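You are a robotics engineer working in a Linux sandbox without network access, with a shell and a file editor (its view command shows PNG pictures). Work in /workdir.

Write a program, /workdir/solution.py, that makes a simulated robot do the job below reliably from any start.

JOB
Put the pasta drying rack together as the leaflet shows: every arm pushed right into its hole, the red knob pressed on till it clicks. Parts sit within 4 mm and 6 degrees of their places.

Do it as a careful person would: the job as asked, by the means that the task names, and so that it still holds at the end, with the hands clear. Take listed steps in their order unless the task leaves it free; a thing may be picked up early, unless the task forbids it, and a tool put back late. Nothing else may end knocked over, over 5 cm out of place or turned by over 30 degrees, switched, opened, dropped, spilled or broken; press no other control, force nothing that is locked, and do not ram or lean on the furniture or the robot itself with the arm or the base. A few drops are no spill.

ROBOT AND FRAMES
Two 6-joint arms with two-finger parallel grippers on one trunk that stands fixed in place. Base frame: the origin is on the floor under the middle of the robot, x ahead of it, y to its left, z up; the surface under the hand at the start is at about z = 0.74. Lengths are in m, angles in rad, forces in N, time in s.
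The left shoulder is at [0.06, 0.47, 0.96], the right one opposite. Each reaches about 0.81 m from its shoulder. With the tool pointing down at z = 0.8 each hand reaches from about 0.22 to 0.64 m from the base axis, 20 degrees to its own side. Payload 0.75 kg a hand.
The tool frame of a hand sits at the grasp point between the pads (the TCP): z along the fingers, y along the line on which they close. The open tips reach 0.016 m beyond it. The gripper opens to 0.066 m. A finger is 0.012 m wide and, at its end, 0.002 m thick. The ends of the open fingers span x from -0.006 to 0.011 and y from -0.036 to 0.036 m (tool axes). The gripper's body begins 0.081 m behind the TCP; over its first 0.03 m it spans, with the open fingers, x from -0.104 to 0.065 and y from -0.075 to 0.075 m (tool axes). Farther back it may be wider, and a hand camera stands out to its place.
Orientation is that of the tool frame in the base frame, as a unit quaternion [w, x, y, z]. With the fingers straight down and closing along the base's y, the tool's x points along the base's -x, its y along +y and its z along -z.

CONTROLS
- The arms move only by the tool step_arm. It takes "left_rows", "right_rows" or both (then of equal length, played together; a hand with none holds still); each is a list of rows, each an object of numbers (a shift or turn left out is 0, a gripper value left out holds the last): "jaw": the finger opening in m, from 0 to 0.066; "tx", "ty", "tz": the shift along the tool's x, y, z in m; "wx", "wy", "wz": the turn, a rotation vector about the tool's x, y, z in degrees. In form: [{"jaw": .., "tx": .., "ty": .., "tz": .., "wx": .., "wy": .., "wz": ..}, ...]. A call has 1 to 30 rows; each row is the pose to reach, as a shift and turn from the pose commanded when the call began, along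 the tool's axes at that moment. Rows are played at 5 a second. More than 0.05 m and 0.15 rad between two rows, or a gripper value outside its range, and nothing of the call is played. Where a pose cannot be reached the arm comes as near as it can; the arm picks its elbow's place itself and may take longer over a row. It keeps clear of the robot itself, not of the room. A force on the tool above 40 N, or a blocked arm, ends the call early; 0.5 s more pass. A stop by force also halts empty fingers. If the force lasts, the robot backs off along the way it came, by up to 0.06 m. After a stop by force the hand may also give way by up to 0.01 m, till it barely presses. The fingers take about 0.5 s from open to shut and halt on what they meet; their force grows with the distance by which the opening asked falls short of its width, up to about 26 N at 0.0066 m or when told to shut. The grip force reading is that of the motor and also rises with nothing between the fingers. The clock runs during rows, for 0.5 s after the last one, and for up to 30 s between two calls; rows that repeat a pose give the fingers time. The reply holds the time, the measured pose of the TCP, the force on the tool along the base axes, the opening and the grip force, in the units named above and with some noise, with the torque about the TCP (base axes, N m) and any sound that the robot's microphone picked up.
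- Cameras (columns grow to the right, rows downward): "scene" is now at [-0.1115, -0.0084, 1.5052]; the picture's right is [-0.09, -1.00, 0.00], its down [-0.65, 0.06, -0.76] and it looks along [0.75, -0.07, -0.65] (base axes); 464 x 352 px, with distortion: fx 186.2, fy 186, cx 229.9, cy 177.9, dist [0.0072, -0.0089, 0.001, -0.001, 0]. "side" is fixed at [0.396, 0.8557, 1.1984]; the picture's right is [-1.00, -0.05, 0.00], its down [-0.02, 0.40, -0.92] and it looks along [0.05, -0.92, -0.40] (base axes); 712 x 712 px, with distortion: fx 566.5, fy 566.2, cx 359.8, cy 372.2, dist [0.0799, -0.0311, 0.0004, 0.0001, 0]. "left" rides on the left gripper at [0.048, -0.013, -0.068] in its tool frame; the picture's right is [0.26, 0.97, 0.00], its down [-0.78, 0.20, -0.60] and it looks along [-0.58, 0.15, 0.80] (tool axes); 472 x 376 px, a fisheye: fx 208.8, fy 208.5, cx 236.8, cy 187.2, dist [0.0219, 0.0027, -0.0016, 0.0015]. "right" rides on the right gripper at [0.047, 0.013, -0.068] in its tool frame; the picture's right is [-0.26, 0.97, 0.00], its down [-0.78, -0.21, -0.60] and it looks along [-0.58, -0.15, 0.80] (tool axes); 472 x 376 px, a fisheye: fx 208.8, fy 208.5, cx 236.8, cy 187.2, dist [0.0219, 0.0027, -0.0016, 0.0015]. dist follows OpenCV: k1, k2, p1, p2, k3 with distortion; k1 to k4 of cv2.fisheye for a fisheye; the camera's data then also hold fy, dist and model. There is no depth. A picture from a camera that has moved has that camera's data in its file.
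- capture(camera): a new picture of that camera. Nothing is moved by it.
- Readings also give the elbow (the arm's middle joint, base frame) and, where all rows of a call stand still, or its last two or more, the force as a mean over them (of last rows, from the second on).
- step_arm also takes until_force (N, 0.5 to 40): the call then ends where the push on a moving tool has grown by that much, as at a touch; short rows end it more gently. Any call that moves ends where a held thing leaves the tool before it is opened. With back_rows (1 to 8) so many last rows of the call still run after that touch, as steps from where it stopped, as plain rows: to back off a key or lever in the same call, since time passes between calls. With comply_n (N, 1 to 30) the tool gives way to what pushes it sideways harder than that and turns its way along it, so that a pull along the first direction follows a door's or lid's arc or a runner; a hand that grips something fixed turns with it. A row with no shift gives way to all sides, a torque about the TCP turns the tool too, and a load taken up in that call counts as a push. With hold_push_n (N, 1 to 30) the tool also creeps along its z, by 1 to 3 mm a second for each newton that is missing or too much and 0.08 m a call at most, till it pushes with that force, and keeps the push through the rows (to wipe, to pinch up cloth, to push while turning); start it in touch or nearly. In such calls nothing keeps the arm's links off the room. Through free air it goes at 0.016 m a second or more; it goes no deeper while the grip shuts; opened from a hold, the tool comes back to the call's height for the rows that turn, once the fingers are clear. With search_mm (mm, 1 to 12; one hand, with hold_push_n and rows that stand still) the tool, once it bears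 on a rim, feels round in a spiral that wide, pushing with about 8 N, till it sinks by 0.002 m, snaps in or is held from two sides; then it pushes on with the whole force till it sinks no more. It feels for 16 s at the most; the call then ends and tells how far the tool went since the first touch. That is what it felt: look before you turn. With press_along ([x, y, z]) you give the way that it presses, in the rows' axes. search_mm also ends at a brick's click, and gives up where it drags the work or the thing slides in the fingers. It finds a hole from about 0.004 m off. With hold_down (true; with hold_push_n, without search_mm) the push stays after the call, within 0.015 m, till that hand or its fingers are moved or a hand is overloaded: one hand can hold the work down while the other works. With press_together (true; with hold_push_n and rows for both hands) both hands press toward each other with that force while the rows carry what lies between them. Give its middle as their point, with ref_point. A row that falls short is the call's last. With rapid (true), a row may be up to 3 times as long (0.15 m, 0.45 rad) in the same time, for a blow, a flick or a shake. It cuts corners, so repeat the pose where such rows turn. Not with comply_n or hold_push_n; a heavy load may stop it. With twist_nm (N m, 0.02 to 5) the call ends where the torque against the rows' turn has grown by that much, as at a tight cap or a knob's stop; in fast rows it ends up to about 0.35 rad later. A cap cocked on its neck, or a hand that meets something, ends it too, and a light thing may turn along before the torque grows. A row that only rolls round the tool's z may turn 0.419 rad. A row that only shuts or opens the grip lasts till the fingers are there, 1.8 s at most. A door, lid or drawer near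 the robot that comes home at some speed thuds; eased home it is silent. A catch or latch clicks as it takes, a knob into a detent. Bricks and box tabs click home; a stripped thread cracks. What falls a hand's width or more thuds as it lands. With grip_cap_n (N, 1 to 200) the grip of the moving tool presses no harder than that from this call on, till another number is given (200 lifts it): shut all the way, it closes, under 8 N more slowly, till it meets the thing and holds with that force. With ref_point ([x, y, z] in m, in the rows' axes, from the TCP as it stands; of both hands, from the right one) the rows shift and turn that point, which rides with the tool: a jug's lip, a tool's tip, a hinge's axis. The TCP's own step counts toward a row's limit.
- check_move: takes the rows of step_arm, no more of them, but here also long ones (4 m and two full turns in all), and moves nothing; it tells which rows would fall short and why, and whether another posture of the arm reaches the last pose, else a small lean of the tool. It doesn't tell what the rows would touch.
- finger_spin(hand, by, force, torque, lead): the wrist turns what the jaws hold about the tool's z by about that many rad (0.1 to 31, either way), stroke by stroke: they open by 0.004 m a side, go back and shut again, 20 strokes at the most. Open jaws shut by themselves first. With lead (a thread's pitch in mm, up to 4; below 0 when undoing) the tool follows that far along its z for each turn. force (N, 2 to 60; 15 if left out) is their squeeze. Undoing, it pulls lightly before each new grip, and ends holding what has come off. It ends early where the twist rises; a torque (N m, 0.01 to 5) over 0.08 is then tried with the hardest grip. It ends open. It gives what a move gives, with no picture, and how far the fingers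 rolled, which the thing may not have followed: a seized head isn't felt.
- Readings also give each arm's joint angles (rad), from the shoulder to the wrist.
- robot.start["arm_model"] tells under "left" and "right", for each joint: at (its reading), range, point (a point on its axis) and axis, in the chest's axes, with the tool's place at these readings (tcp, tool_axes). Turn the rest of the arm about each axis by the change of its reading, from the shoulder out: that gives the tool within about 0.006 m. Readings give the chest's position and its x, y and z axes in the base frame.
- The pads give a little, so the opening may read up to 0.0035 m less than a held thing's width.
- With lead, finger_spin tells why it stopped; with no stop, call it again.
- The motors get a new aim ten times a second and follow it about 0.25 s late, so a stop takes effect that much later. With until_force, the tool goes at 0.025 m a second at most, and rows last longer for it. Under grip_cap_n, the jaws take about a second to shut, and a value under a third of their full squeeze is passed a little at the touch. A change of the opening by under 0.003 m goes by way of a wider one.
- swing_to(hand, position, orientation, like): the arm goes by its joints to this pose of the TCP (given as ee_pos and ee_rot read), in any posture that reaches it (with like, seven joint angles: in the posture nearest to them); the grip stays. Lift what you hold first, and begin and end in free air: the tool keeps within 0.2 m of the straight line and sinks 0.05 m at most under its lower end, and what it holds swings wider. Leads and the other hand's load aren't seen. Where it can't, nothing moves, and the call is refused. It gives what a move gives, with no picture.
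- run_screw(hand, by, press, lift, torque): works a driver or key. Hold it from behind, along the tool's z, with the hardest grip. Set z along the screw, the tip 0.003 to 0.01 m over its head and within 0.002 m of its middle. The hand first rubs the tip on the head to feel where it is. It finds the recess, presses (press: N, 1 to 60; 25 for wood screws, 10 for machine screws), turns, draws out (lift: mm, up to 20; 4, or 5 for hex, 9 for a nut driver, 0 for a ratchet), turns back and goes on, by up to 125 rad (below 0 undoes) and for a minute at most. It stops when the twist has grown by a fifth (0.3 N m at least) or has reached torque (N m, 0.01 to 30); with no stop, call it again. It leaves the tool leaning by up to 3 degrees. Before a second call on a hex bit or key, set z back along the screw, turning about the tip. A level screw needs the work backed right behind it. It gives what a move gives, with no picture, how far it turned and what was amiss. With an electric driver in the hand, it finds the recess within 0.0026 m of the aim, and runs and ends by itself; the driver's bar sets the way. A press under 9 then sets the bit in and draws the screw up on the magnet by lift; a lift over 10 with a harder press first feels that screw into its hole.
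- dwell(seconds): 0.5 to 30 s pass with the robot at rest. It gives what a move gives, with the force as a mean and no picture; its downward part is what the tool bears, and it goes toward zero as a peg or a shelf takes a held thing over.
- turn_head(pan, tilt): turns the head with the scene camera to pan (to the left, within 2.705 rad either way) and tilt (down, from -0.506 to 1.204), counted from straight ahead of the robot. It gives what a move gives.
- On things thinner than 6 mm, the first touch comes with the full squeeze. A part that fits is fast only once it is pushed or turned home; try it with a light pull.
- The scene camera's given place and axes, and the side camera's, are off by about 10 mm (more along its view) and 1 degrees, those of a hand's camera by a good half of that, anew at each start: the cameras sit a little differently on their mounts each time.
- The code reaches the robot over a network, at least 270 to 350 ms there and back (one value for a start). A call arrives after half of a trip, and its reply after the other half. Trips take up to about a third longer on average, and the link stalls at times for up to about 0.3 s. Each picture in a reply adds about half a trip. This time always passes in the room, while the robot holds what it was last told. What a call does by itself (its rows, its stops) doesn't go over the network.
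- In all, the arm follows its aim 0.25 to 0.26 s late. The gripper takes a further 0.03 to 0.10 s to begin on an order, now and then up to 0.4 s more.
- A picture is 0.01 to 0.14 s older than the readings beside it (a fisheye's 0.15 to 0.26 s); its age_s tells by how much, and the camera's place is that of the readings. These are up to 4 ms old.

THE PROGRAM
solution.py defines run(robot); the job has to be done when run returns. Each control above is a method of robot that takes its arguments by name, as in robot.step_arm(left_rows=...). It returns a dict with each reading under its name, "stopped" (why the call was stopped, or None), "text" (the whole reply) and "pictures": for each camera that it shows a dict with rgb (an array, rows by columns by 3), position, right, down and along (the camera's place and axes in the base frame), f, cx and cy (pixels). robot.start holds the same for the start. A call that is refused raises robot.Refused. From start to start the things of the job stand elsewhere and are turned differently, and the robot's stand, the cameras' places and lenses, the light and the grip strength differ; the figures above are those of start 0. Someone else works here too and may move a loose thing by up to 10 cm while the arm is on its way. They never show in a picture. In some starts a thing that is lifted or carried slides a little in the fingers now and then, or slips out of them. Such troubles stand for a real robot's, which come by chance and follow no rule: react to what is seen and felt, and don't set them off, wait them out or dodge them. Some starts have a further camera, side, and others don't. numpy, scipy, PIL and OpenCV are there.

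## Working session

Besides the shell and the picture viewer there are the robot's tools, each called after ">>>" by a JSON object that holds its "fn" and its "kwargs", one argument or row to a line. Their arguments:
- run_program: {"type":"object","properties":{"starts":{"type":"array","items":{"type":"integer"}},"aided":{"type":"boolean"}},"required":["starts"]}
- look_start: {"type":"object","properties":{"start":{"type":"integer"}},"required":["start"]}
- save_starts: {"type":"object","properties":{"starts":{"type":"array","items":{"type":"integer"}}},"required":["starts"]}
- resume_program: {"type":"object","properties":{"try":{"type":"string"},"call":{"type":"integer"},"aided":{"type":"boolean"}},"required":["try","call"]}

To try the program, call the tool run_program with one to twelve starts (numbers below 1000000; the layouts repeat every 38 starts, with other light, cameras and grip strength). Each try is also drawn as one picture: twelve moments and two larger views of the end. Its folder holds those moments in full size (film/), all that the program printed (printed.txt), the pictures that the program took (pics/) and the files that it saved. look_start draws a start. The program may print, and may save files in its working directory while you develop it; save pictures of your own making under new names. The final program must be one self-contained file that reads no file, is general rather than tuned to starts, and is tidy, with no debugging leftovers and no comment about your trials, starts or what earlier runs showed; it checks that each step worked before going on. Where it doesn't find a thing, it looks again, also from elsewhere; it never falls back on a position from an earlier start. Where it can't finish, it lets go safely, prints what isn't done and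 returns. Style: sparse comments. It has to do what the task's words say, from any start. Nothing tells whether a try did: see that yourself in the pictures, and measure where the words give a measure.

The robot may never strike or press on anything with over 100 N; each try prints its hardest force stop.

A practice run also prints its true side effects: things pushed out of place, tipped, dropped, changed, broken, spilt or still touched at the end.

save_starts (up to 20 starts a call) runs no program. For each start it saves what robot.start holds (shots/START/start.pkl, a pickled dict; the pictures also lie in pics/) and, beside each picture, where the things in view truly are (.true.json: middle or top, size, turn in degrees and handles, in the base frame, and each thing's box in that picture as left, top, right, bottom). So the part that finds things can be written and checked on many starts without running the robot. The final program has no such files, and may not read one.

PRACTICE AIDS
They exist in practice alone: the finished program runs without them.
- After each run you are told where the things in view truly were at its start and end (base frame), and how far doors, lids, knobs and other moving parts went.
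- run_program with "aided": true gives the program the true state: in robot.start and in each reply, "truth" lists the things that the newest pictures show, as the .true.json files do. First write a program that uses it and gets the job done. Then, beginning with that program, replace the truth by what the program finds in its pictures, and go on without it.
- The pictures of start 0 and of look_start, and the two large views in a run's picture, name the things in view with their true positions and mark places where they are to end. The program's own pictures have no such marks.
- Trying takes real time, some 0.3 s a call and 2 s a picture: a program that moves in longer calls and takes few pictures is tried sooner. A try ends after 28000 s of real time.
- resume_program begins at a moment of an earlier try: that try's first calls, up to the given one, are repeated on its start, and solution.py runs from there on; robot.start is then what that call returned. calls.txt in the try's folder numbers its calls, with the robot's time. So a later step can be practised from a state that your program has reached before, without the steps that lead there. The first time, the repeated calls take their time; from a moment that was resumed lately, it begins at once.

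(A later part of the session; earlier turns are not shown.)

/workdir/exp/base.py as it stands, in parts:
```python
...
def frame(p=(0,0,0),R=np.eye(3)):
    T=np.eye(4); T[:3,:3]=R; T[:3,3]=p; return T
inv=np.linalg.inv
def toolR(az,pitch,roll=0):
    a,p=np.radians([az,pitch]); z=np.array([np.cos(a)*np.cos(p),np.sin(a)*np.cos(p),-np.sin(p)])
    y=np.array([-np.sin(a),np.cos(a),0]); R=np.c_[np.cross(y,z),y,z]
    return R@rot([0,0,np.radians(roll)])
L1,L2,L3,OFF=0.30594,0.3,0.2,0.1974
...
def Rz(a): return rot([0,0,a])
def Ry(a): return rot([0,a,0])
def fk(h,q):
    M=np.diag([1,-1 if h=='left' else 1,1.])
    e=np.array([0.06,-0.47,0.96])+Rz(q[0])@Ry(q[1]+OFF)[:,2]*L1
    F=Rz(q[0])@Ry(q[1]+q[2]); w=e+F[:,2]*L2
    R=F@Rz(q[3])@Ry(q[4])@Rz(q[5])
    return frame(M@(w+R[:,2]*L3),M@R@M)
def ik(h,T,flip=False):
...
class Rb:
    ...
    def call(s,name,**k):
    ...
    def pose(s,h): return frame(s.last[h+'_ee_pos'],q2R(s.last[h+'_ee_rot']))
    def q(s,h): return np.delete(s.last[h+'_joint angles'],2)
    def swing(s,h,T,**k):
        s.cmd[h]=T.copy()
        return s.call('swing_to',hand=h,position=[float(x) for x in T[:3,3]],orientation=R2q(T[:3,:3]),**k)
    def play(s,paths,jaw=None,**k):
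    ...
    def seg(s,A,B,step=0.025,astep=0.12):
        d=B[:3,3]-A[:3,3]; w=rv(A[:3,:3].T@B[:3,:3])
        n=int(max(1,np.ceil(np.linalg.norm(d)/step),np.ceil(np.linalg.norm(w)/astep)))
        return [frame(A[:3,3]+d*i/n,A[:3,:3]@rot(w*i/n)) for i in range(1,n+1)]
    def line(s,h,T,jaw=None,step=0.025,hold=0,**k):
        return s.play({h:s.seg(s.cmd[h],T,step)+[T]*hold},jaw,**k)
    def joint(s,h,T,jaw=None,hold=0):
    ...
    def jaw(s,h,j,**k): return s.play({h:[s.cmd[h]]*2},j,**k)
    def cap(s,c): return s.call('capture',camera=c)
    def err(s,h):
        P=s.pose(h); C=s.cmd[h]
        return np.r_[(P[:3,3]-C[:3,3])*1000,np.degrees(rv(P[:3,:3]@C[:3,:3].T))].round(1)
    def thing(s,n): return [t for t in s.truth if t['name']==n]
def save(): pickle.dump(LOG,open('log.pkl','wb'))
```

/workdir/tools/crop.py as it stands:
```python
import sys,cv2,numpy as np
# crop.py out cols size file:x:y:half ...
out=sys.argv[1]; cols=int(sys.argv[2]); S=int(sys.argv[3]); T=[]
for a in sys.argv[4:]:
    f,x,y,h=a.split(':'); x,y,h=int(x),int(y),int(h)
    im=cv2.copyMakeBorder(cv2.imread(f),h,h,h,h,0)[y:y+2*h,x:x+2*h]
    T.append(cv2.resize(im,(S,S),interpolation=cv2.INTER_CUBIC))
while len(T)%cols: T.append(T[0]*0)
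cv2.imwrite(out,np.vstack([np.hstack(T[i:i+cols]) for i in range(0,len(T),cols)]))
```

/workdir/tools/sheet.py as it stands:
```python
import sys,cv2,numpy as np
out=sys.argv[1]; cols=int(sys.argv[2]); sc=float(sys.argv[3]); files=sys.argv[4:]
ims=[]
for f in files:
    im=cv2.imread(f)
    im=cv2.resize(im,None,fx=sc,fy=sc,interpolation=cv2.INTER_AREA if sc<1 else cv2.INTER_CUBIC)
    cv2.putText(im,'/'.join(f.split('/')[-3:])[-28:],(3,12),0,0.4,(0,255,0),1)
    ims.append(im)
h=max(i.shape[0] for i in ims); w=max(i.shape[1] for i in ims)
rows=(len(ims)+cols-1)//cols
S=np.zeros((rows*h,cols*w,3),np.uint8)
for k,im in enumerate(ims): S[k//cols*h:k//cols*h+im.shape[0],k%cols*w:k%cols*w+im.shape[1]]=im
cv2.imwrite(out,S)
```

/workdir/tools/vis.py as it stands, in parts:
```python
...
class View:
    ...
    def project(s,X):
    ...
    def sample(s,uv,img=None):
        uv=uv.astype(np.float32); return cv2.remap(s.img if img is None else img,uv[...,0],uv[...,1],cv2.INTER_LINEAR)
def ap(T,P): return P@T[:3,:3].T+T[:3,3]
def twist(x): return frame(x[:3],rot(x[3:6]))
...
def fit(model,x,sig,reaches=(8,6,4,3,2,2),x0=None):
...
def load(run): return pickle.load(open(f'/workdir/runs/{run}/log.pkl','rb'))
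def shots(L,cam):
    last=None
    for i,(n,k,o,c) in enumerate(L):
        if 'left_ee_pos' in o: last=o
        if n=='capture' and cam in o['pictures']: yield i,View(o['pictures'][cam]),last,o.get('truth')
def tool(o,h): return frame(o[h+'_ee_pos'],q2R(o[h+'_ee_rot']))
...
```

View /workdir/tmp/a.png

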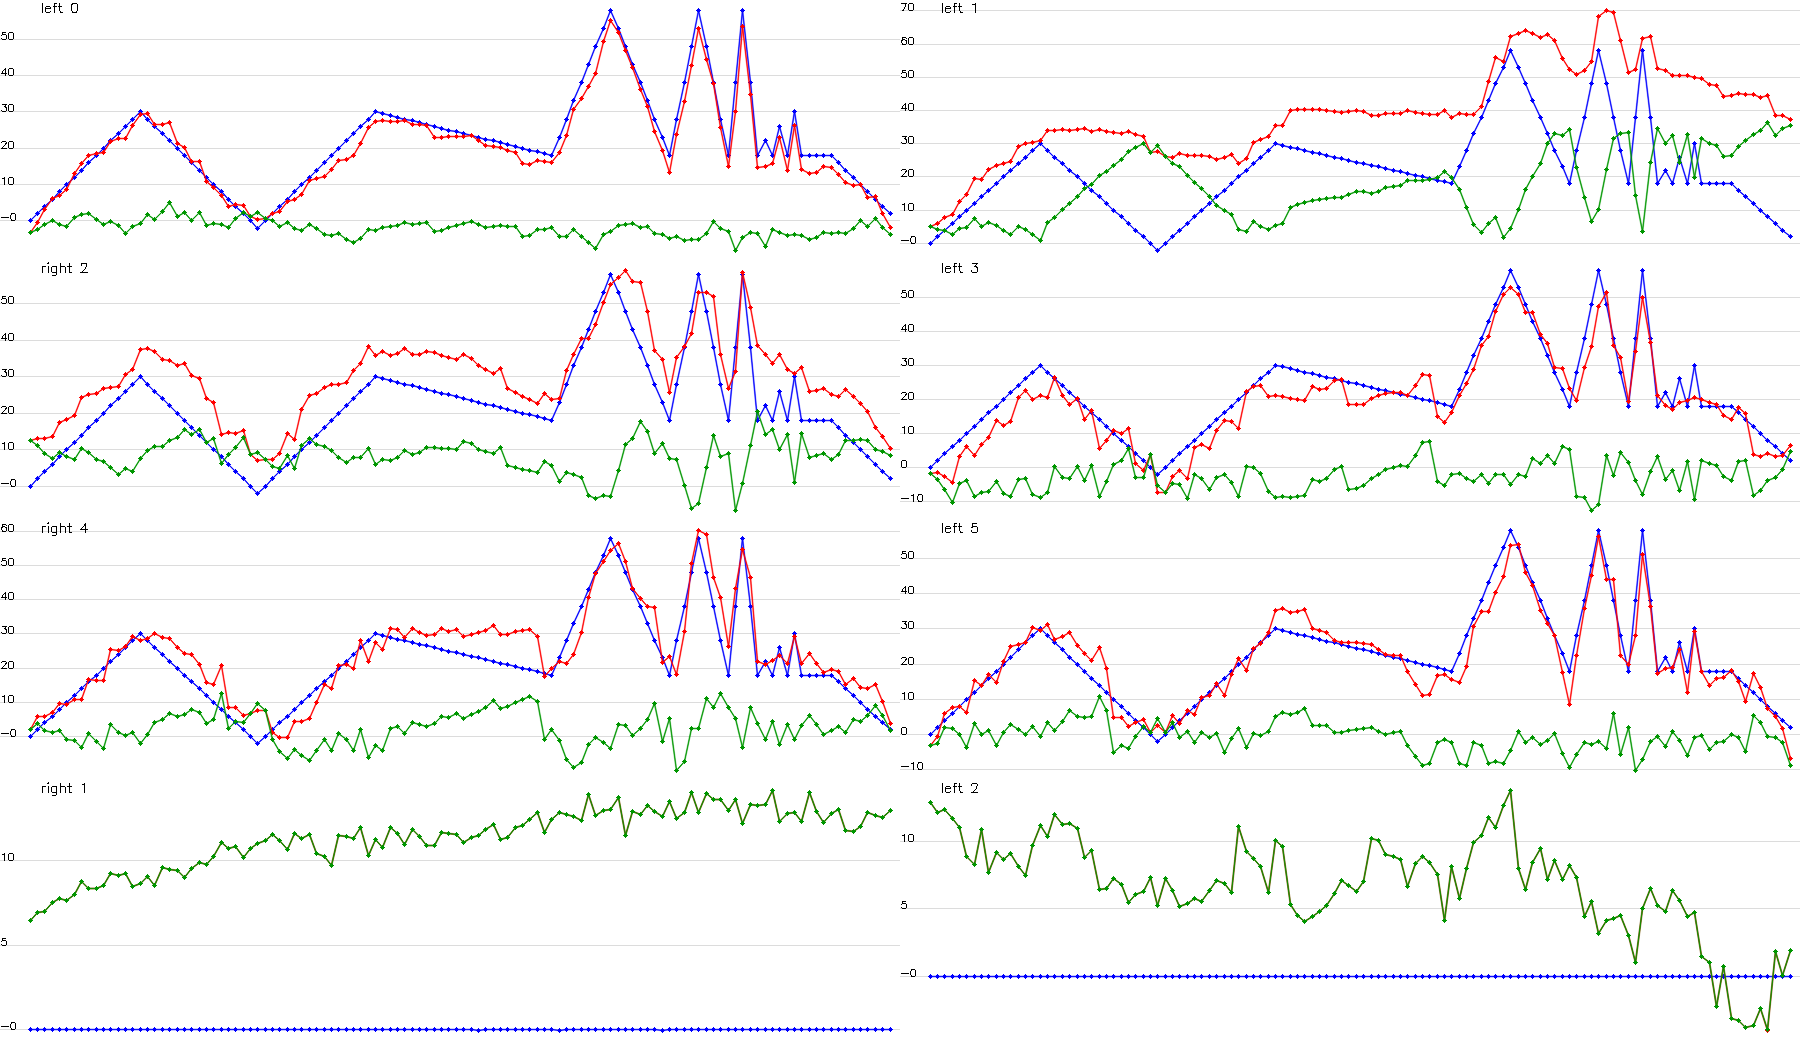

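```bash
cd /workdir; cat > tools/fric.py <<'E'
import sys; sys.path.insert(0,'/workdir/tools')
from vis import *
def lever(q):
    e=L1*np.sin(q[1]+OFF); F=Ry(q[1]+q[2]); w=e+L2*F[0,2]; t=w+L3*(F@Rz(q[3])@Ry(q[4]))[0,2]
    return e,w,t
D=[]
for run in sys.argv[1:]:
    L=load(run)
    if run.startswith('006'): L=L[:22]
    for h in ('left','right'):
        prev=None
        for n,k,o,c in L[1:]:
            if n not in('step_arm','swing_to') or o is None: continue
            C=ik(h,c[h]); Q=ik(h,tool(o,h))
            if C is None or Q is None: prev=None; continue
            if prev is not None: D.append(np.r_[Q,Q-prev,Q-C,lever(Q)])
            prev=Q
D=np.array(D); print(len(D))
for j in range(6):
    for s in (1,-1):
        m=D[:,6+j]*s>0.004; X=np.c_[np.ones(m.sum()),D[m,18:21]]; y=D[m,12+j]
        if j==1: X=np.c_[X[:,0],X[:,1:].mean(1)]
        elif j==2: X=np.c_[X[:,0],X[:,2:].mean(1)-X[:,1]]
        else: X=X[:,:1]
        c=np.linalg.lstsq(X,y,rcond=None)[0]; print(j,s,m.sum(),(c*1000).round(1),'sd',(np.std(y-X@c)*1000).round(1), X[:,-1].min().round(2),X[:,-1].max().round(2))
E
python3 tools/fric.py 005_start0 006_start0 006_start2 007_start0 008_start0
```

```text
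566
0 1 57 [-1.5] sd 2.6 1.0 1.0
0 -1 59 [0.6] sd 2.9 1.0 1.0
1 1 75 [ 0.  13.1] sd 2.7 0.29 0.47
1 -1 46 [ 3.6 76.9] sd 2.6 0.2 0.45
2 1 75 [-11.1  38.4] sd 4.7 0.27 0.37
2 -1 91 [ 3.2 32. ] sd 5.5 0.29 0.37
3 1 83 [-4.2] sd 4.1 1.0 1.0
3 -1 60 [-1.4] sd 4.1 1.0 1.0
4 1 87 [0.3] sd 4.6 1.0 1.0
4 -1 85 [4.2] sd 4.2 1.0 1.0
5 1 106 [-0.8] sd 4.3 1.0 1.0
5 -1 67 [0.2] sd 4.5 1.0 1.0
```

```bash
cd /workdir; cat >> exp/base.py <<'E'
def band(q):
    e=L1*np.sin(q[1]+OFF); F=Ry(q[1]+q[2]); w=e+L2*F[0,2]; t=w+L3*(F@Rz(q[3])@Ry(q[4]))[0,2]
    a=(e+w+t)/3; b=(w+t)/2-e
    up=np.array([-1.5,13*a,-11+38*b,-4,0.3,-0.8])/1000; dn=np.array([0.6,3.6+77*a,3+32*b,-1.4,4.2,0.2])/1000
    return up,dn
def settle(b,h,T,tol=0.0008,n=8,jaw=None,pr=False):
    qd=ik(h,T); up,dn=band(qd); bias=np.zeros(6)
    for i in range(n):
        P=b.pose(h); q=ik(h,P); dq=qd-q; err=np.linalg.norm(P[:3,3]-T[:3,3])
        if pr: print(' settle',((P[:3,3]-T[:3,3])*1000).round(1),(dq*1000).round(0))
        if err<tol and np.abs(dq).max()<0.02: return i
        if i: bias+=np.where((np.abs(last)>0.002)|(np.arange(6)!=1),0.7,0.7)*np.clip(dq,-0.01,0.01)
        s=np.clip(dq/0.002,-1,1); last=dq
        C=fk(h,qd+bias-((up+dn)/2+s*(up-dn)/2))
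        b.line(h,C,jaw,step=0.015)
    return n
def track(b,h,T,step=0.01,jaw=None,**k):
    path=b.seg(b.pose(h),T,step); Q=np.array([ik(h,P) for P in [b.pose(h)]+path]); out=[]
    for q0,q in zip(Q,Q[1:]):
        up,dn=band(q); s=np.clip((q-q0)/0.001,-1,1); out.append(fk(h,q-((up+dn)/2+s*(up-dn)/2)))
    return b.play({h:b.seg(b.cmd[h],out[0],0.045)+out[1:]},jaw,**k)
E
cat > exp/e6.py <<'E'
def run(robot):
    b=Rb(robot); h='left'
    post=np.array(b.thing('rack post')[0]['centre'])
    b.swing('right',frame([0.3,-0.35,1.0],toolR(20,80)))
    b.swing(h,frame([0.33,0.3,1.08],toolR(-10,80)))
    for az,pt,rl,d,z in [(-10,70,0,0.07,0.93),(-40,70,0,0.07,0.9),(-70,65,0,0.07,0.9),(-100,65,0,0.07,0.93),(-100,50,180,0.09,0.95),(-100,50,180,0.07,0.90),(-120,60,180,0.06,0.96),(-70,50,180,0.08,0.97),(-70,55,180,0.06,0.93),(-70,75,180,0.03,1.02),(-30,70,0,0.1,1.0),(10,70,0,0.07,0.92),(25,70,0,0.07,0.87),(0,60,0,0.07,0.82)]:
        R=toolR(az,pt,rl); a=np.radians(az); T=frame([post[0]-d*np.cos(a),post[1]-d*np.sin(a),z],R)
        q=ik(h,T)
        if q is None: print('skip',az,pt,rl); continue
        U=T.copy(); U[:2,3]-=0.05*np.array([np.cos(a),np.sin(a)]); U[2,3]+=0.03
        if ik(h,U) is None: continue
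        b.joint(h,U); track(b,h,T,0.015); print(settle(b,h,T,pr=True)); b.cap(h); b.line(h,U)
    save()
E
cat exp/base.py exp/e6.py > solution.py
```

```text
(no output)
```

>>> {"fn": "run_program", "kwargs": {
  "starts": [30],
  "aided": true
}}

```text
start 30: the program ran to its end; ended at 186 s after 119 calls; force stops 0; side effects: none; picture: runs/009_start30/film.png
truly, at the start (base frame, m): rack foot middle [0.433, 0.023, 0.753], turned -39.0 degrees; rack post middle [0.514, 0.197, 0.862], turned 94.0 degrees; drying arm middle [0.349, 0.33, 0.77], turned -90.0 degrees; drying arm middle [0.375, -0.248, 0.77], turned -97.0 degrees; drying arm middle [0.397, 0.33, 0.77], turned -90.0 degrees; drying arm middle [0.423, -0.253, 0.77], turned -97.0 degrees; drying arm middle [0.445, 0.33, 0.77], turned -90.0 degrees; drying arm middle [0.471, -0.259, 0.77], turned -97.0 degrees; drying arm middle [0.493, 0.33, 0.77], turned -90.0 degrees; drying arm middle [0.518, -0.264, 0.77], turned -97.0 degrees; top knob middle [0.623, -0.289, 0.773], turned 30.0 degrees; drying board middle [0.475, 0.33, 0.756], turned -90.0 degrees; drying board middle [0.498, -0.262, 0.754], turned -97.0 degrees
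truly, at the end (base frame, m): rack foot middle [0.433, 0.023, 0.753], turned -39.0 degrees; rack post middle [0.514, 0.197, 0.862], turned 94.0 degrees; drying arm middle [0.349, 0.33, 0.77], turned -90.0 degrees; drying arm middle [0.375, -0.248, 0.77], turned -97.0 degrees; drying arm middle [0.397, 0.33, 0.77], turned -90.0 degrees; drying arm middle [0.423, -0.253, 0.77], turned -97.0 degrees; drying arm middle [0.445, 0.33, 0.77], turned -90.0 degrees; drying arm middle [0.471, -0.259, 0.77], turned -97.0 degrees; drying arm middle [0.493, 0.33, 0.77], turned -90.0 degrees; drying arm middle [0.518, -0.264, 0.77], turned -97.0 degrees; top knob middle [0.623, -0.289, 0.773], turned 30.0 degrees; drying board middle [0.475, 0.33, 0.756], turned -90.0 degrees; drying board middle [0.498, -0.262, 0.754], turned -97.0 degrees
 0. ] [-4. -1.  4.  4.  2. -3.]
 settle [-0.6 -1.  -0.7] [-4.  0. -0.  5.  1. -6.]
 settle [-0.3 -0.5  0.5] [-2.  0.  2.  3. -2. -6.]
 settle [0.5 0.3 0.9] [ 1.  2. -1. -2.  2.  4.]
 settle [ 0.5  0.7 -0.3] [ 2. -2.  0. -3. -0.  2.]
 settle [ 0.4  1.  -0.6] [ 2. -3.  2.  0. -3. -1.]
 settle [0.1 0.9 0.5] [ 2.  4. -4. -0.  4. -1.]
 settle [-1.1 -0.   0. ] [-1.  4. -7.  1.  3.  4.]
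8
 settle [-0.1 -1.1 -2.3] [-3. -3. -2.  1.  7. -1.]
 settle [ 0.1 -1.4 -1. ] [-4. -3.  3.  2.  2. -0.]
 settle [-2.  -0.4 -2. ] [ -2.   2. -10.   1.   5.   2.]
 settle [1.  0.1 0.5] [ 1. -1.  4. -0. -0.  2.]
 settle [-0.9  0.3 -1.2] [ 0. -2. -2. -0. -2. -2.]
 settle [ 1.5 -0.1  1.5] [ 1. -2.  9. -0. -4. -3.]
 settle [-0.2  1.   0.9] [ 2.  5. -5. -1.  3.  1.]
 settle [-0.7  1.2 -0.2] [ 2.  2. -5. -0.  1.  4.]
8
 settle [ 0.8 -0.8  0.6] [-2. -8. 16.  2. -9. -6.]
 settle [ 0.7 -0.7  0.7] [-2. -7. 16.  2. -9. -6.]
 settle [ 1.1 -0.9  1.1] [-1. -7. 17. -1. -8. -1.]
 settle [ 0.6 -0.8  0.6] [-0.  2. -2. -2.  6. -1.]
 settle [0.6 0.  0.1] [-0.  4. -6.  3.  9.  1.]
4
 settle [ 0.3  1.2 -0.7] [ 2. -3.  5.  9. -6. -3.]
 settle [0.3 1.5 0.8] [ 1.  2.  3. 11. -3. -4.]
 settle [ 0.4 -0.2 -0.6] [ 1. -1. -3. -9.  3.  5.]
2
 settle [-1.   0.4  0.1] [ 1.  2. -2.  1. -3. -1.]
 settle [-0.6  0.3  0.1] [-0.  2. -2.  1.  0. -0.]
1
 settle [-0.1  0.1 -0.7] [-0.  2. -6.  1.  6.  1.]
0
 settle [-0.7 -1.4 -1.4] [-3. -2. -2. -2.  3.  0.]
 settle [ 1.1 -1.   0.1] [-0. -3.  3. -2.  3.  1.]
 settle [-0.1  0.1 -1.5] [ 2. -1. -4. -4.  4.  6.]
 settle [-0.4  0.2 -1.1] [ 1.  0. -4. -4.  3.  5.]
 settle [0.3 0.4 1.1] [ -0.   1.   3.   4.  -4. -10.]
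 settle [-0.2  0.8  0.1] [ 0.  2. -2.  3. -0. -5.]
 settle [-0.2  0.7 -0.2] [-1.  1. -2.  6.  0. -8.]
6
 settle [-0.4  0.5 -1.1] [ 3. -1. -2. -7.  1.  3.]
 settle [ 0.8 -0.5  0.7] [ 3. -2.  6. -8. -3.  3.]
 settle [-0.9  0.3 -1.4] [ 1.  0. -5. -4.  4. -0.]
 settle [-0.4  0.1 -0.4] [-3.  0. -3.  7.  1. -3.]
3
 settle [-2.5 -0.2 -1. ] [-2.  2. -7. -5.  2. -4.]
 settle [-1.7 -0.8 -0.8] [-1.  1. -3. -6.  2. -2.]
 settle [-0.1 -0.9  1. ] [-2.  0.  3. -0. -3. -4.]
 settle [-1.5  0.4 -1.5] [-2.  0. -6.  1.  2. -1.]
 settle [-0.5  0.2 -0.7] [-0. -0. -2. -0.  1.  2.]
 settle [ 1.2 -0.5  1.6] [ 1. -0.  6. -1. -3.  6.]
 settle [-0.5  1.2 -2. ] [ 2.  0. -8.  0.  8. -5.]
 settle [-0.1  1.3  0.2] [ 1.  0.  0.  1. -5. -0.]
8
 settle [ 1.5 -0.2 -0.4] [  4.  -4.   7. -12.  -0.  10.]
 settle [ 0.2  1.  -0.7] [ 3. -1.  0. -6.  0.  4.]
 settle [-0.4  0.3  0.1] [ 1.  2. -2. -4.  2.  1.]
2
```

```bash
cd /workdir; P=runs/009_start30/pics; python3 tools/sheet.py tmp/a.png 4 1 $(ls $P/*left.png | sed -n '2,13p')
```

```text
(no output)
```

View /workdir/tmp/a.png

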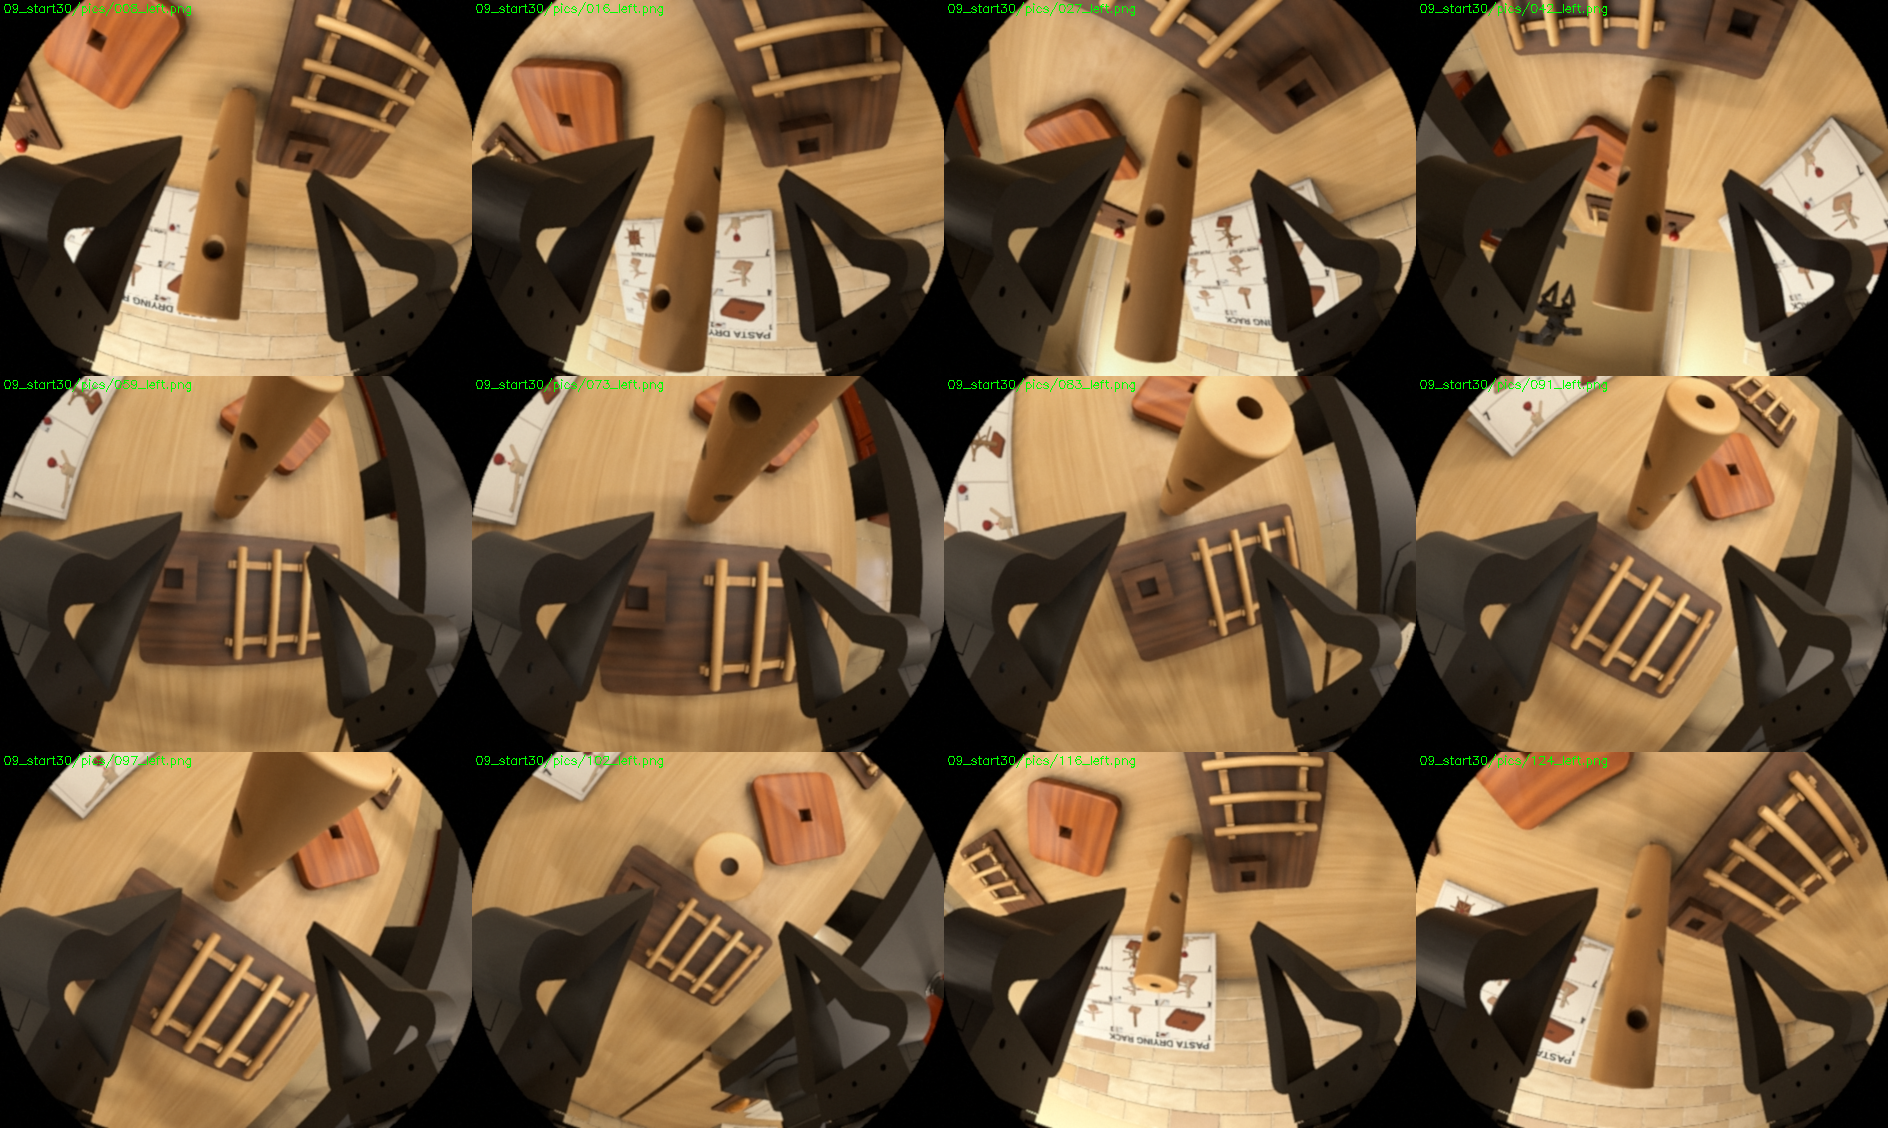

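```bash
cd /workdir; cat >> tools/vis.py <<'E'
def cyl_edges(eye,r,z0,z1,n=30):
    d=np.hypot(*eye[:2]); a=np.arctan2(eye[1],eye[0]); b=np.arccos(min(r/d,1)); z=z0+(z1-z0)*(np.arange(n)+.5)/n
    P=np.concatenate([np.c_[np.full(n,r*np.cos(a+s*b)),np.full(n,r*np.sin(a+s*b)),z] for s in (1,-1)])
    return P,np.tile([0,0,1.],(2*n,1))
def arc(r,z,a0,a1,n):
    t=a0+(a1-a0)*(np.arange(n)+.5)/n
    return np.c_[r*np.cos(t),r*np.sin(t),np.full(n,z)],np.c_[-np.sin(t),np.cos(t),0*t]
def cat(parts): return np.concatenate([p[0] for p in parts]),np.concatenate([p[1] for p in parts])
def fingers(v,grow=5):
    g=cv2.GaussianBlur(v.img,(0,0),1.0); m=((g.max(2)<85)&(g[...,0]-g[...,2]<22)).astype(np.uint8)&v.ok
    m=cv2.morphologyEx(m,cv2.MORPH_OPEN,np.ones((3,3),np.uint8)); n,lab,st,_=cv2.connectedComponentsWithStats(m)
    big=np.isin(lab,[i for i in range(1,n) if st[i,4]>2500]).astype(np.uint8)
    v.ok&=1-cv2.dilate(big,np.ones((grow,grow),np.uint8))
E
cat > tmp/f2.py <<'E'
import sys; sys.path.insert(0,'tools')
from vis import *
def postedges(T,Ts,zb=0.02):
    eye=inv(T)[:3,3]; es=inv(Ts)[:3,3]; a=np.arctan2(es[1],es[0])
    parts=[cyl_edges(eye,0.02,zb+.003,0.242),arc(0.0195,0.2445,a+(np.pi if es[2]>0.245 else 0)-1.2,a+(np.pi if es[2]>0.245 else 0)+1.2,12),arc(0.0195,zb,a-1.2,a+1.2,10)]
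    P,D=cat(parts); return ap(T,P),D@T[:3,:3].T
un=[];ims=[]
for run,F in (('009_start30',frame([0.514,0.197,0.74],Rz(np.radians(94)))),('004_start0',frame([0.695,0.236,0.74],Rz(np.radians(-60))))):
  L=[l+(None,)*(4-len(l)) for l in load(run)]
  for i,v,o,t in list(shots(L,'left'))[:14 if '30' in run else 2]:
    fingers(v); T0=inv(v.T)@F; C=frame([0,0,0.14]); best=None
    mk=lambda x:T0@C@twist(x)@inv(C)
    for dx in (-.006,0,.006):
      for dy in (-.006,0,.006):
        x,inf=fit(lambda x,xs:[(v,*postedges(mk(x),mk(xs)))],[dx,dy,0,0,0,0],[.01]*3+[.05,.05,.001],(10,8,6,4,3,2,2),np.zeros(6))
        if best is None or inf['inl']>best[1]['inl']: best=x,inf
    x,inf=best; T=mk(x); eye=inv(T)[:3,3]; print(i,(x[:3]*1000).round(1),np.degrees(x[3:]).round(1),inf['inl'].round(2),inf['rms'].round(2),np.degrees(np.arctan2(eye[1],eye[0])).round(0),eye[2].round(3))
    A,Z=np.meshgrid(np.radians(np.arange(0,360,1.5)),np.arange(0.25,0.1,-0.0005)); N=np.stack([np.cos(A),np.sin(A),0*A],-1); P=N*0.02+Z[...,None]*[0,0,1]
    u=v.sample(v.project(ap(T,P)))[...,::-1]*((((eye-P)*N).sum(-1)>0.01)[...,None]); u=u.astype(np.uint8).copy()
    for a in range(0,360,45): cv2.line(u,(int(a/1.5),0),(int(a/1.5),300),(90,90,90),1)
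    for z in range(110,250,10): cv2.line(u,(0,(250-z)*2),(240,(250-z)*2),(70,70,70),1); cv2.putText(u,str(z),(0,(250-z)*2),0,0.3,(255,255,255),1)
    un.append(u)
un=un+[un[0]*0]*(16-len(un))
cv2.imwrite('tmp/a.png',np.vstack([np.hstack(un[:8]),np.hstack(un[8:16])]))
E
python3 tmp/f2.py
```

```text
7 [ 2.8 -4.8 -2.4] [ 0.  -0.4  0. ] 0.91 0.2 83.0 0.24
13 [ 0.3 -5.6 -1.7] [-0.3 -0.3  0. ] 0.93 0.21 52.0 0.208
22 [-2.2 -5.3 -1.2] [-0.7  0.1  0. ] 0.99 0.22 22.0 0.202
34 [-6.4 -3.2 -1.7] [-0.7  0.4  0. ] 0.93 0.21 -8.0 0.234
47 [ -0.7   5.4 -17.9] [-1.4  0.8  0. ] 0.8 0.14 -27.0 0.31
59 [ 0.6  6.1 -9.4] [-1.4  0.5  0. ] 0.7 0.18 -30.0 0.251
67 [ 2.8  4.3 -4.2] [-1.3  0.7  0. ] 0.85 0.16 -57.0 0.306
73 [-1.5  4.  -4.6] [-1.3 -0.9  0. ] 0.98 0.19 2.0 0.314
78 [ -1.8   5.  -10.3] [-1.2 -0.6 -0. ] 0.84 0.14 -3.0 0.282
82 [ 0.7  6.1 -5.1] [-0.  -1.2  0. ] 0.94 0.11 -66.0 0.362
93 [-0.8 -6.7 -3.2] [-0.3 -0.3 -0. ] 0.93 0.19 61.0 0.311
100 [ 4.1 -2.8 -2.7] [ 0.2 -0.5  0. ] 0.95 0.19 102.0 0.229
112 [ 4.3 -1.6 -2.3] [ 0.5 -0.5 -0. ] 0.78 0.16 117.0 0.179
118 [ 3.2 -4.5 -3.1] [ 0.  -0.8 -0. ] 0.63 0.14 92.0 0.118
9 [-5.1 -1.4  0.2] [-0.5  1.2  0. ] 1.0 0.15 -133.0 0.196
11 [-5.1 -0.8  1.6] [-0.1  0.9 -0. ] 0.99 0.15 -133.0 0.125
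```

View /workdir/tmp/a.png

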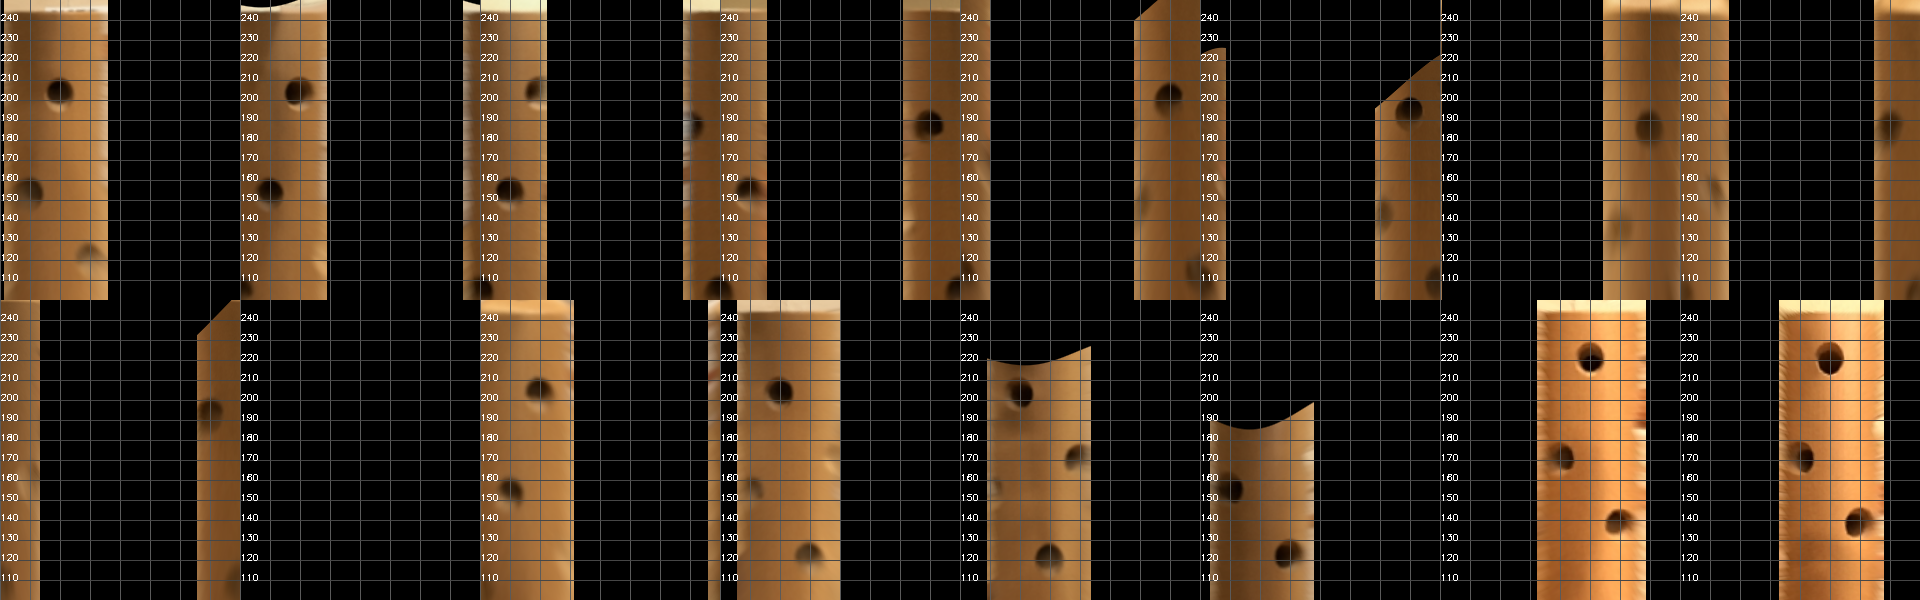

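```bash
cd /workdir
cat > exp/e7.py <<'E'
def tp(b,n='rack post'):
    t=b.thing(n)[0]; return np.array(t['centre']),t['yaw'],t['tilt']
def run(robot):
    b=Rb(robot); h='left'
    post,py,_=tp(b); foot,fy,_=tp(b,'rack foot')
    b.swing('right',frame([0.3,-0.35,1.0],toolR(20,80)))
    b.swing(h,frame([0.33,0.3,1.08],toolR(-10,80)))
    turn=(fy-py+45)%90-45; az=-42-turn/2; print('turn',turn,az)
    a=np.radians(az); d=np.array([np.cos(a),np.sin(a),0]); R=toolR(az,40)
    G=frame([post[0],post[1],0.945]+d*0.004,R); U=frame(G[:3,3]-d*0.07+[0,0,0.01],R)
    b.joint(h,U); b.cap(h); track(b,h,G); settle(b,h,G,0.002,3); b.cap(h)
    b.jaw(h,0.044); b.jaw(h,0.0); b.cap(h); print('grip',b.last['left_width'],b.last['left_grasp_force'],tp(b),b.err(h))
    G=b.pose(h); U=G.copy(); U[2,3]+=0.08; track(b,h,U); b.cap(h); print('lift',tp(b),b.err(h))
    b.joint('right',frame(foot+[-0.05,-0.09,0.09],toolR(60,60)))
    T=frame(foot*[1,1,0]+[0,0,0.945+0.06],Rz(np.radians(turn))@R); b.joint(h,T)
    for i in range(4):
        b.cap('right'); p,y,t=tp(b); print('over',p-foot,(y-fy+45)%90-45,t,b.err(h))
        T=b.pose(h); T[:3,:3]=Rz(np.radians((fy-y+45)%90-45))@T[:3,:3]; T[:3,3]+=np.r_[foot[:2],0.766+0.1225+0.005]-p
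        settle(b,h,T,0.001,3)
    b.cap('right'); print('over',tp(b)[0]-foot,tp(b)[1:])
    T=b.pose(h)
    for i in range(9):
        T[2,3]-=0.005; track(b,h,T); b.call('check_move',left_rows=[{}]); print('down',i,tp(b)[0]-foot,tp(b)[1:],tp(b,'rack foot'),b.pose(h)[:3,3]-T[:3,3],b.last['left_wrist_force'])
    b.cap('right')
    T=b.pose(h); track(b,h,T); b.jaw(h,0.066); b.cap('right'); print('released',tp(b)[0]-foot,tp(b)[1:])
    T[:3,3]-=T[:3,2]*0.07; b.line(h,T); b.cap(h); b.cap('side')
    save()
E
cat exp/base.py exp/e7.py > solution.py
```

```text
(no output)
```

>>> {"fn": "run_program", "kwargs": {
  "starts": [30],
  "aided": true
}}

```text
start 30: the program ran to its end; ended at 60 s after 48 calls; force stops 0; side effects: none; picture: runs/010_start30/film.png
truly, at the start (base frame, m): rack foot middle [0.433, 0.023, 0.753], turned -39.0 degrees; rack post middle [0.514, 0.197, 0.862], turned 94.0 degrees; drying arm middle [0.349, 0.33, 0.77], turned -90.0 degrees; drying arm middle [0.375, -0.248, 0.77], turned -97.0 degrees; drying arm middle [0.397, 0.33, 0.77], turned -90.0 degrees; drying arm middle [0.423, -0.253, 0.77], turned -97.0 degrees; drying arm middle [0.445, 0.33, 0.77], turned -90.0 degrees; drying arm middle [0.471, -0.259, 0.77], turned -97.0 degrees; drying arm middle [0.493, 0.33, 0.77], turned -90.0 degrees; drying arm middle [0.518, -0.264, 0.77], turned -97.0 degrees; top knob middle [0.623, -0.289, 0.773], turned 30.0 degrees; drying board middle [0.475, 0.33, 0.756], turned -90.0 degrees; drying board middle [0.498, -0.262, 0.754], turned -97.0 degrees
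truly, at the end (base frame, m): rack foot middle [0.433, 0.023, 0.753], turned -39.0 degrees; rack post middle [0.52, -0.073, 0.778], turned 13.0 degrees; drying arm middle [0.349, 0.33, 0.77], turned -90.0 degrees; drying arm middle [0.375, -0.248, 0.77], turned -97.0 degrees; drying arm middle [0.397, 0.33, 0.77], turned -90.0 degrees; drying arm middle [0.423, -0.253, 0.77], turned -97.0 degrees; drying arm middle [0.445, 0.33, 0.77], turned -90.0 degrees; drying arm middle [0.471, -0.259, 0.77], turned -97.0 degrees; drying arm middle [0.493, 0.33, 0.77], turned -90.0 degrees; drying arm middle [0.518, -0.264, 0.77], turned -97.0 degrees; top knob middle [0.623, -0.289, 0.773], turned 30.0 degrees; drying board middle [0.498, -0.262, 0.754], turned -97.0 degrees; drying board middle [0.475, 0.33, 0.756], turned -90.0 degrees
turn -43.0 -20.5
grip 0.0372 32.8 (array([0.514, 0.197, 0.863]), 94.0, 0) [-0.6  1.1 -9.5  0.4  0.9  0.3]
lift (array([0.512, 0.197, 0.94 ]), 94.0, 0) [ -2.5   0.8 -24.5   1.7   2.5  -0.2]
over [-0.006  0.008  0.156] 0.0 1 [ -2.1   3.  -12.3   1.3   1.1   0.1]
over [0.    0.    0.141] 0.0 1 [  0.9   1.9 -16.2   1.5   1.4  -0. ]
over [0.    0.    0.141] 0.0 1 [  0.9   1.9 -16.2   1.5   1.4  -0. ]
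over [0.   0.   0.14] 0.0 1 [  0.9   1.9 -16.2   1.5   1.4  -0. ]
over [0.   0.   0.14] (51.0, 1)
25 NOTE ['every row is in reach']
down 0 [0.    0.001 0.135] (51.0, 1) (array([0.433, 0.023, 0.753]), -39.0, 0) [-0.0007  0.0001 -0.0004] [0.3, -0.1, 3.1]
27 NOTE ['every row is in reach']
down 1 [0.    0.    0.135] (51.0, 2) (array([0.433, 0.023, 0.753]), -39.0, 0) [ 0.0003 -0.0012  0.0043] [1.8, -0.9, 6.9]
29 NOTE ['every row is in reach']
down 2 [ 0.001 -0.001  0.135] (51.0, 2) (array([0.433, 0.023, 0.753]), -39.0, 0) [ 0.0016 -0.0023  0.0093] [0.5, -0.1, 9.9]
31 NOTE ['every row is in reach']
down 3 [ 0.002 -0.001  0.135] (52.0, 3) (array([0.433, 0.023, 0.753]), -39.0, 0) [ 0.0034 -0.0023  0.014 ] [5.2, -4.3, 10.7]
33 NOTE ['every row is in reach']
down 4 [ 0.002 -0.001  0.135] (51.0, 3) (array([0.433, 0.023, 0.753]), -39.0, 0) [ 0.0038 -0.0025  0.0188] [3.2, -2.3, 12.7]
35 NOTE ['every row is in reach']
down 5 [ 0.003 -0.001  0.135] (52.0, 3) (array([0.433, 0.023, 0.753]), -39.0, 0) [ 0.0056 -0.0024  0.0232] [-1.5, 3.3, 13.3]
37 NOTE ['every row is in reach']
down 6 [ 0.003 -0.002  0.135] (51.0, 4) (array([0.433, 0.023, 0.753]), -39.0, 0) [ 0.0056 -0.0036  0.028 ] [-0.6, 1.2, 16.5]
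39 NOTE ['every row is in reach']
down 7 [ 0.004 -0.002  0.134] (51.0, 4) (array([0.433, 0.023, 0.753]), -39.0, 0) [ 0.0072 -0.0036  0.0325] [4.8, -2.6, 19.5]
41 NOTE ['every row is in reach']
down 8 [ 0.005 -0.003  0.134] (51.0, 4) (array([0.433, 0.023, 0.753]), -39.0, 0) [ 0.0079 -0.0043  0.0373] [-1.6, 1.9, 21.4]
released [ 0.087 -0.096  0.025] (13.0, 99)
```

```bash
cd /workdir; P=runs/010_start30/pics; ls $P/*.png | tr '\n' ' '; python3 tools/sheet.py tmp/a.png 3 1.3 $(ls $P/*left.png | sed -n '2,5p') $(ls $P/*right.png | sed -n '6,7p')
```

```text
runs/010_start30/pics/000_left.png runs/010_start30/pics/000_right.png runs/010_start30/pics/000_scene.png runs/010_start30/pics/000_side.png runs/010_start30/pics/005_left.png runs/010_start30/pics/010_left.png runs/010_start30/pics/013_left.png runs/010_start30/pics/016_left.png runs/010_start30/pics/020_right.png runs/010_start30/pics/024_right.png runs/010_start30/pics/025_right.png runs/010_start30/pics/026_right.png runs/010_start30/pics/028_right.png runs/010_start30/pics/050_right.png runs/010_start30/pics/053_right.png runs/010_start30/pics/056_left.png runs/010_start30/pics/057_side.png 
```

View /workdir/tmp/a.png

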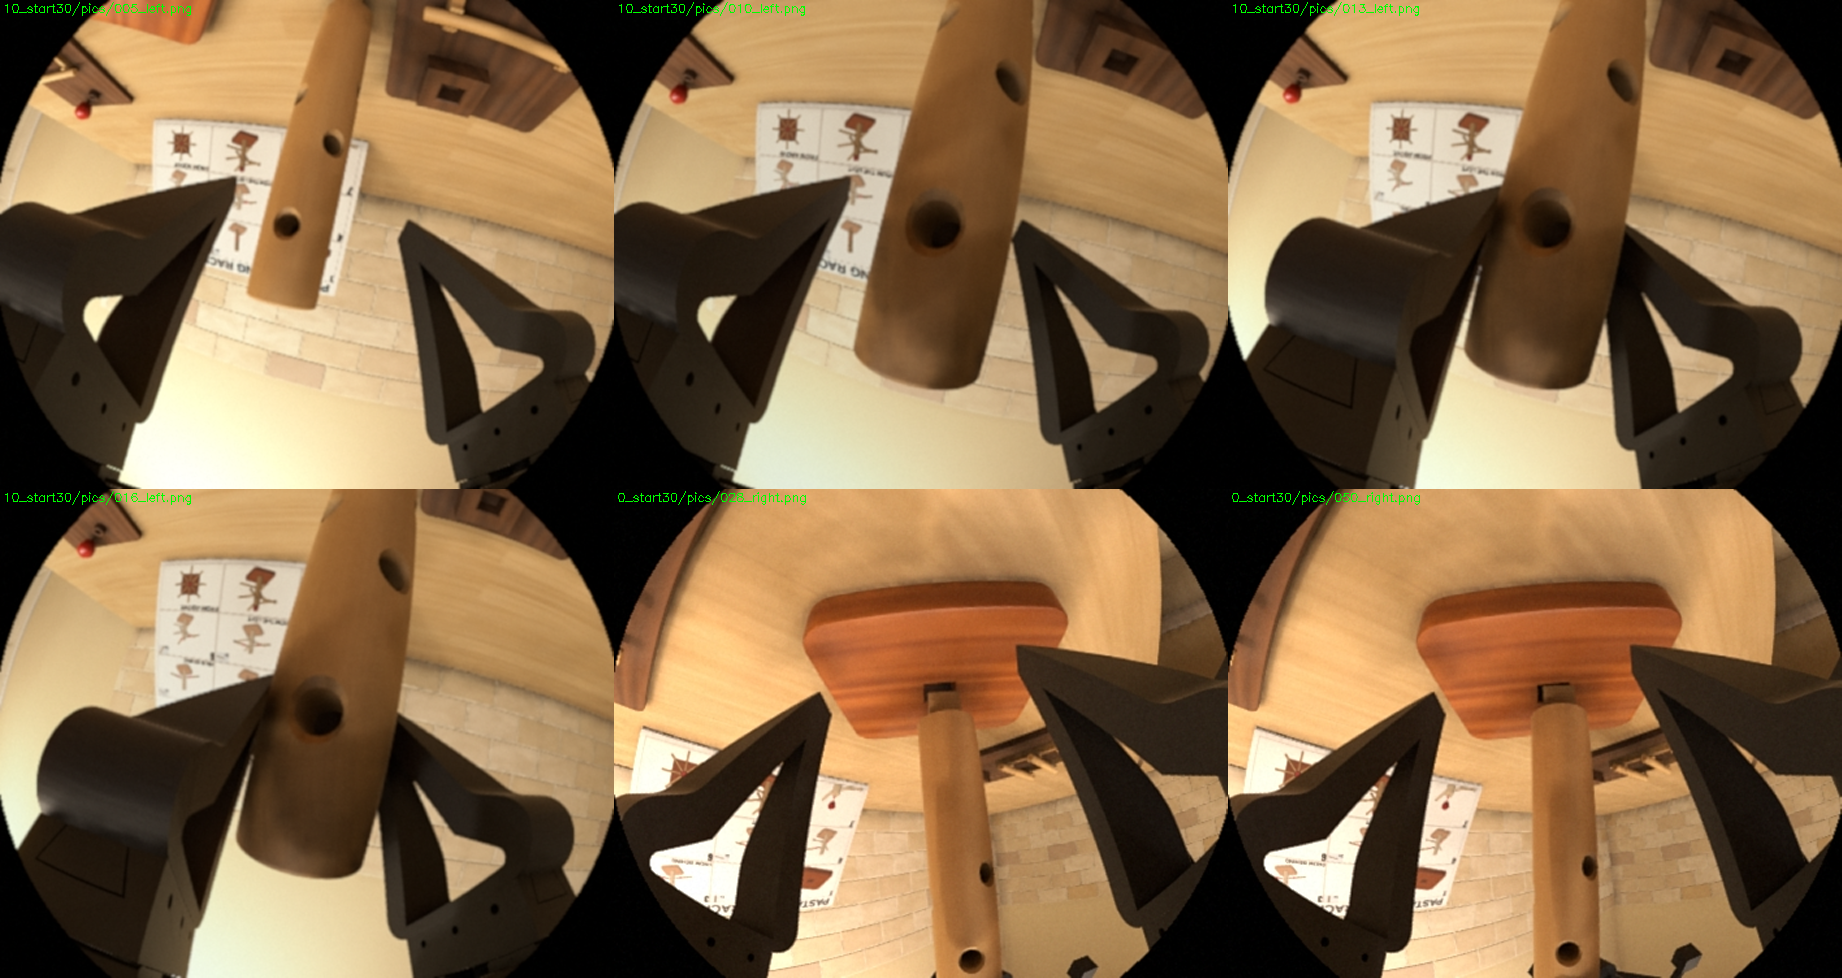

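```bash
cd /workdir; P=runs/010_start30/pics; Q=runs/009_start30/pics; python3 tools/crop.py tmp/a.png 4 440 $P/010_left.png:247:170:40 $P/010_left.png:305:62:35 $P/026_right.png:252:165:30 $P/026_right.png:274:358:22 $Q/073_left.png:272:35:35 $Q/083_left.png:295:45:55 $P/026_right.png:165:100:35 shots/7/pics/000_side.png:385:335:30
```

```text
(no output)
```

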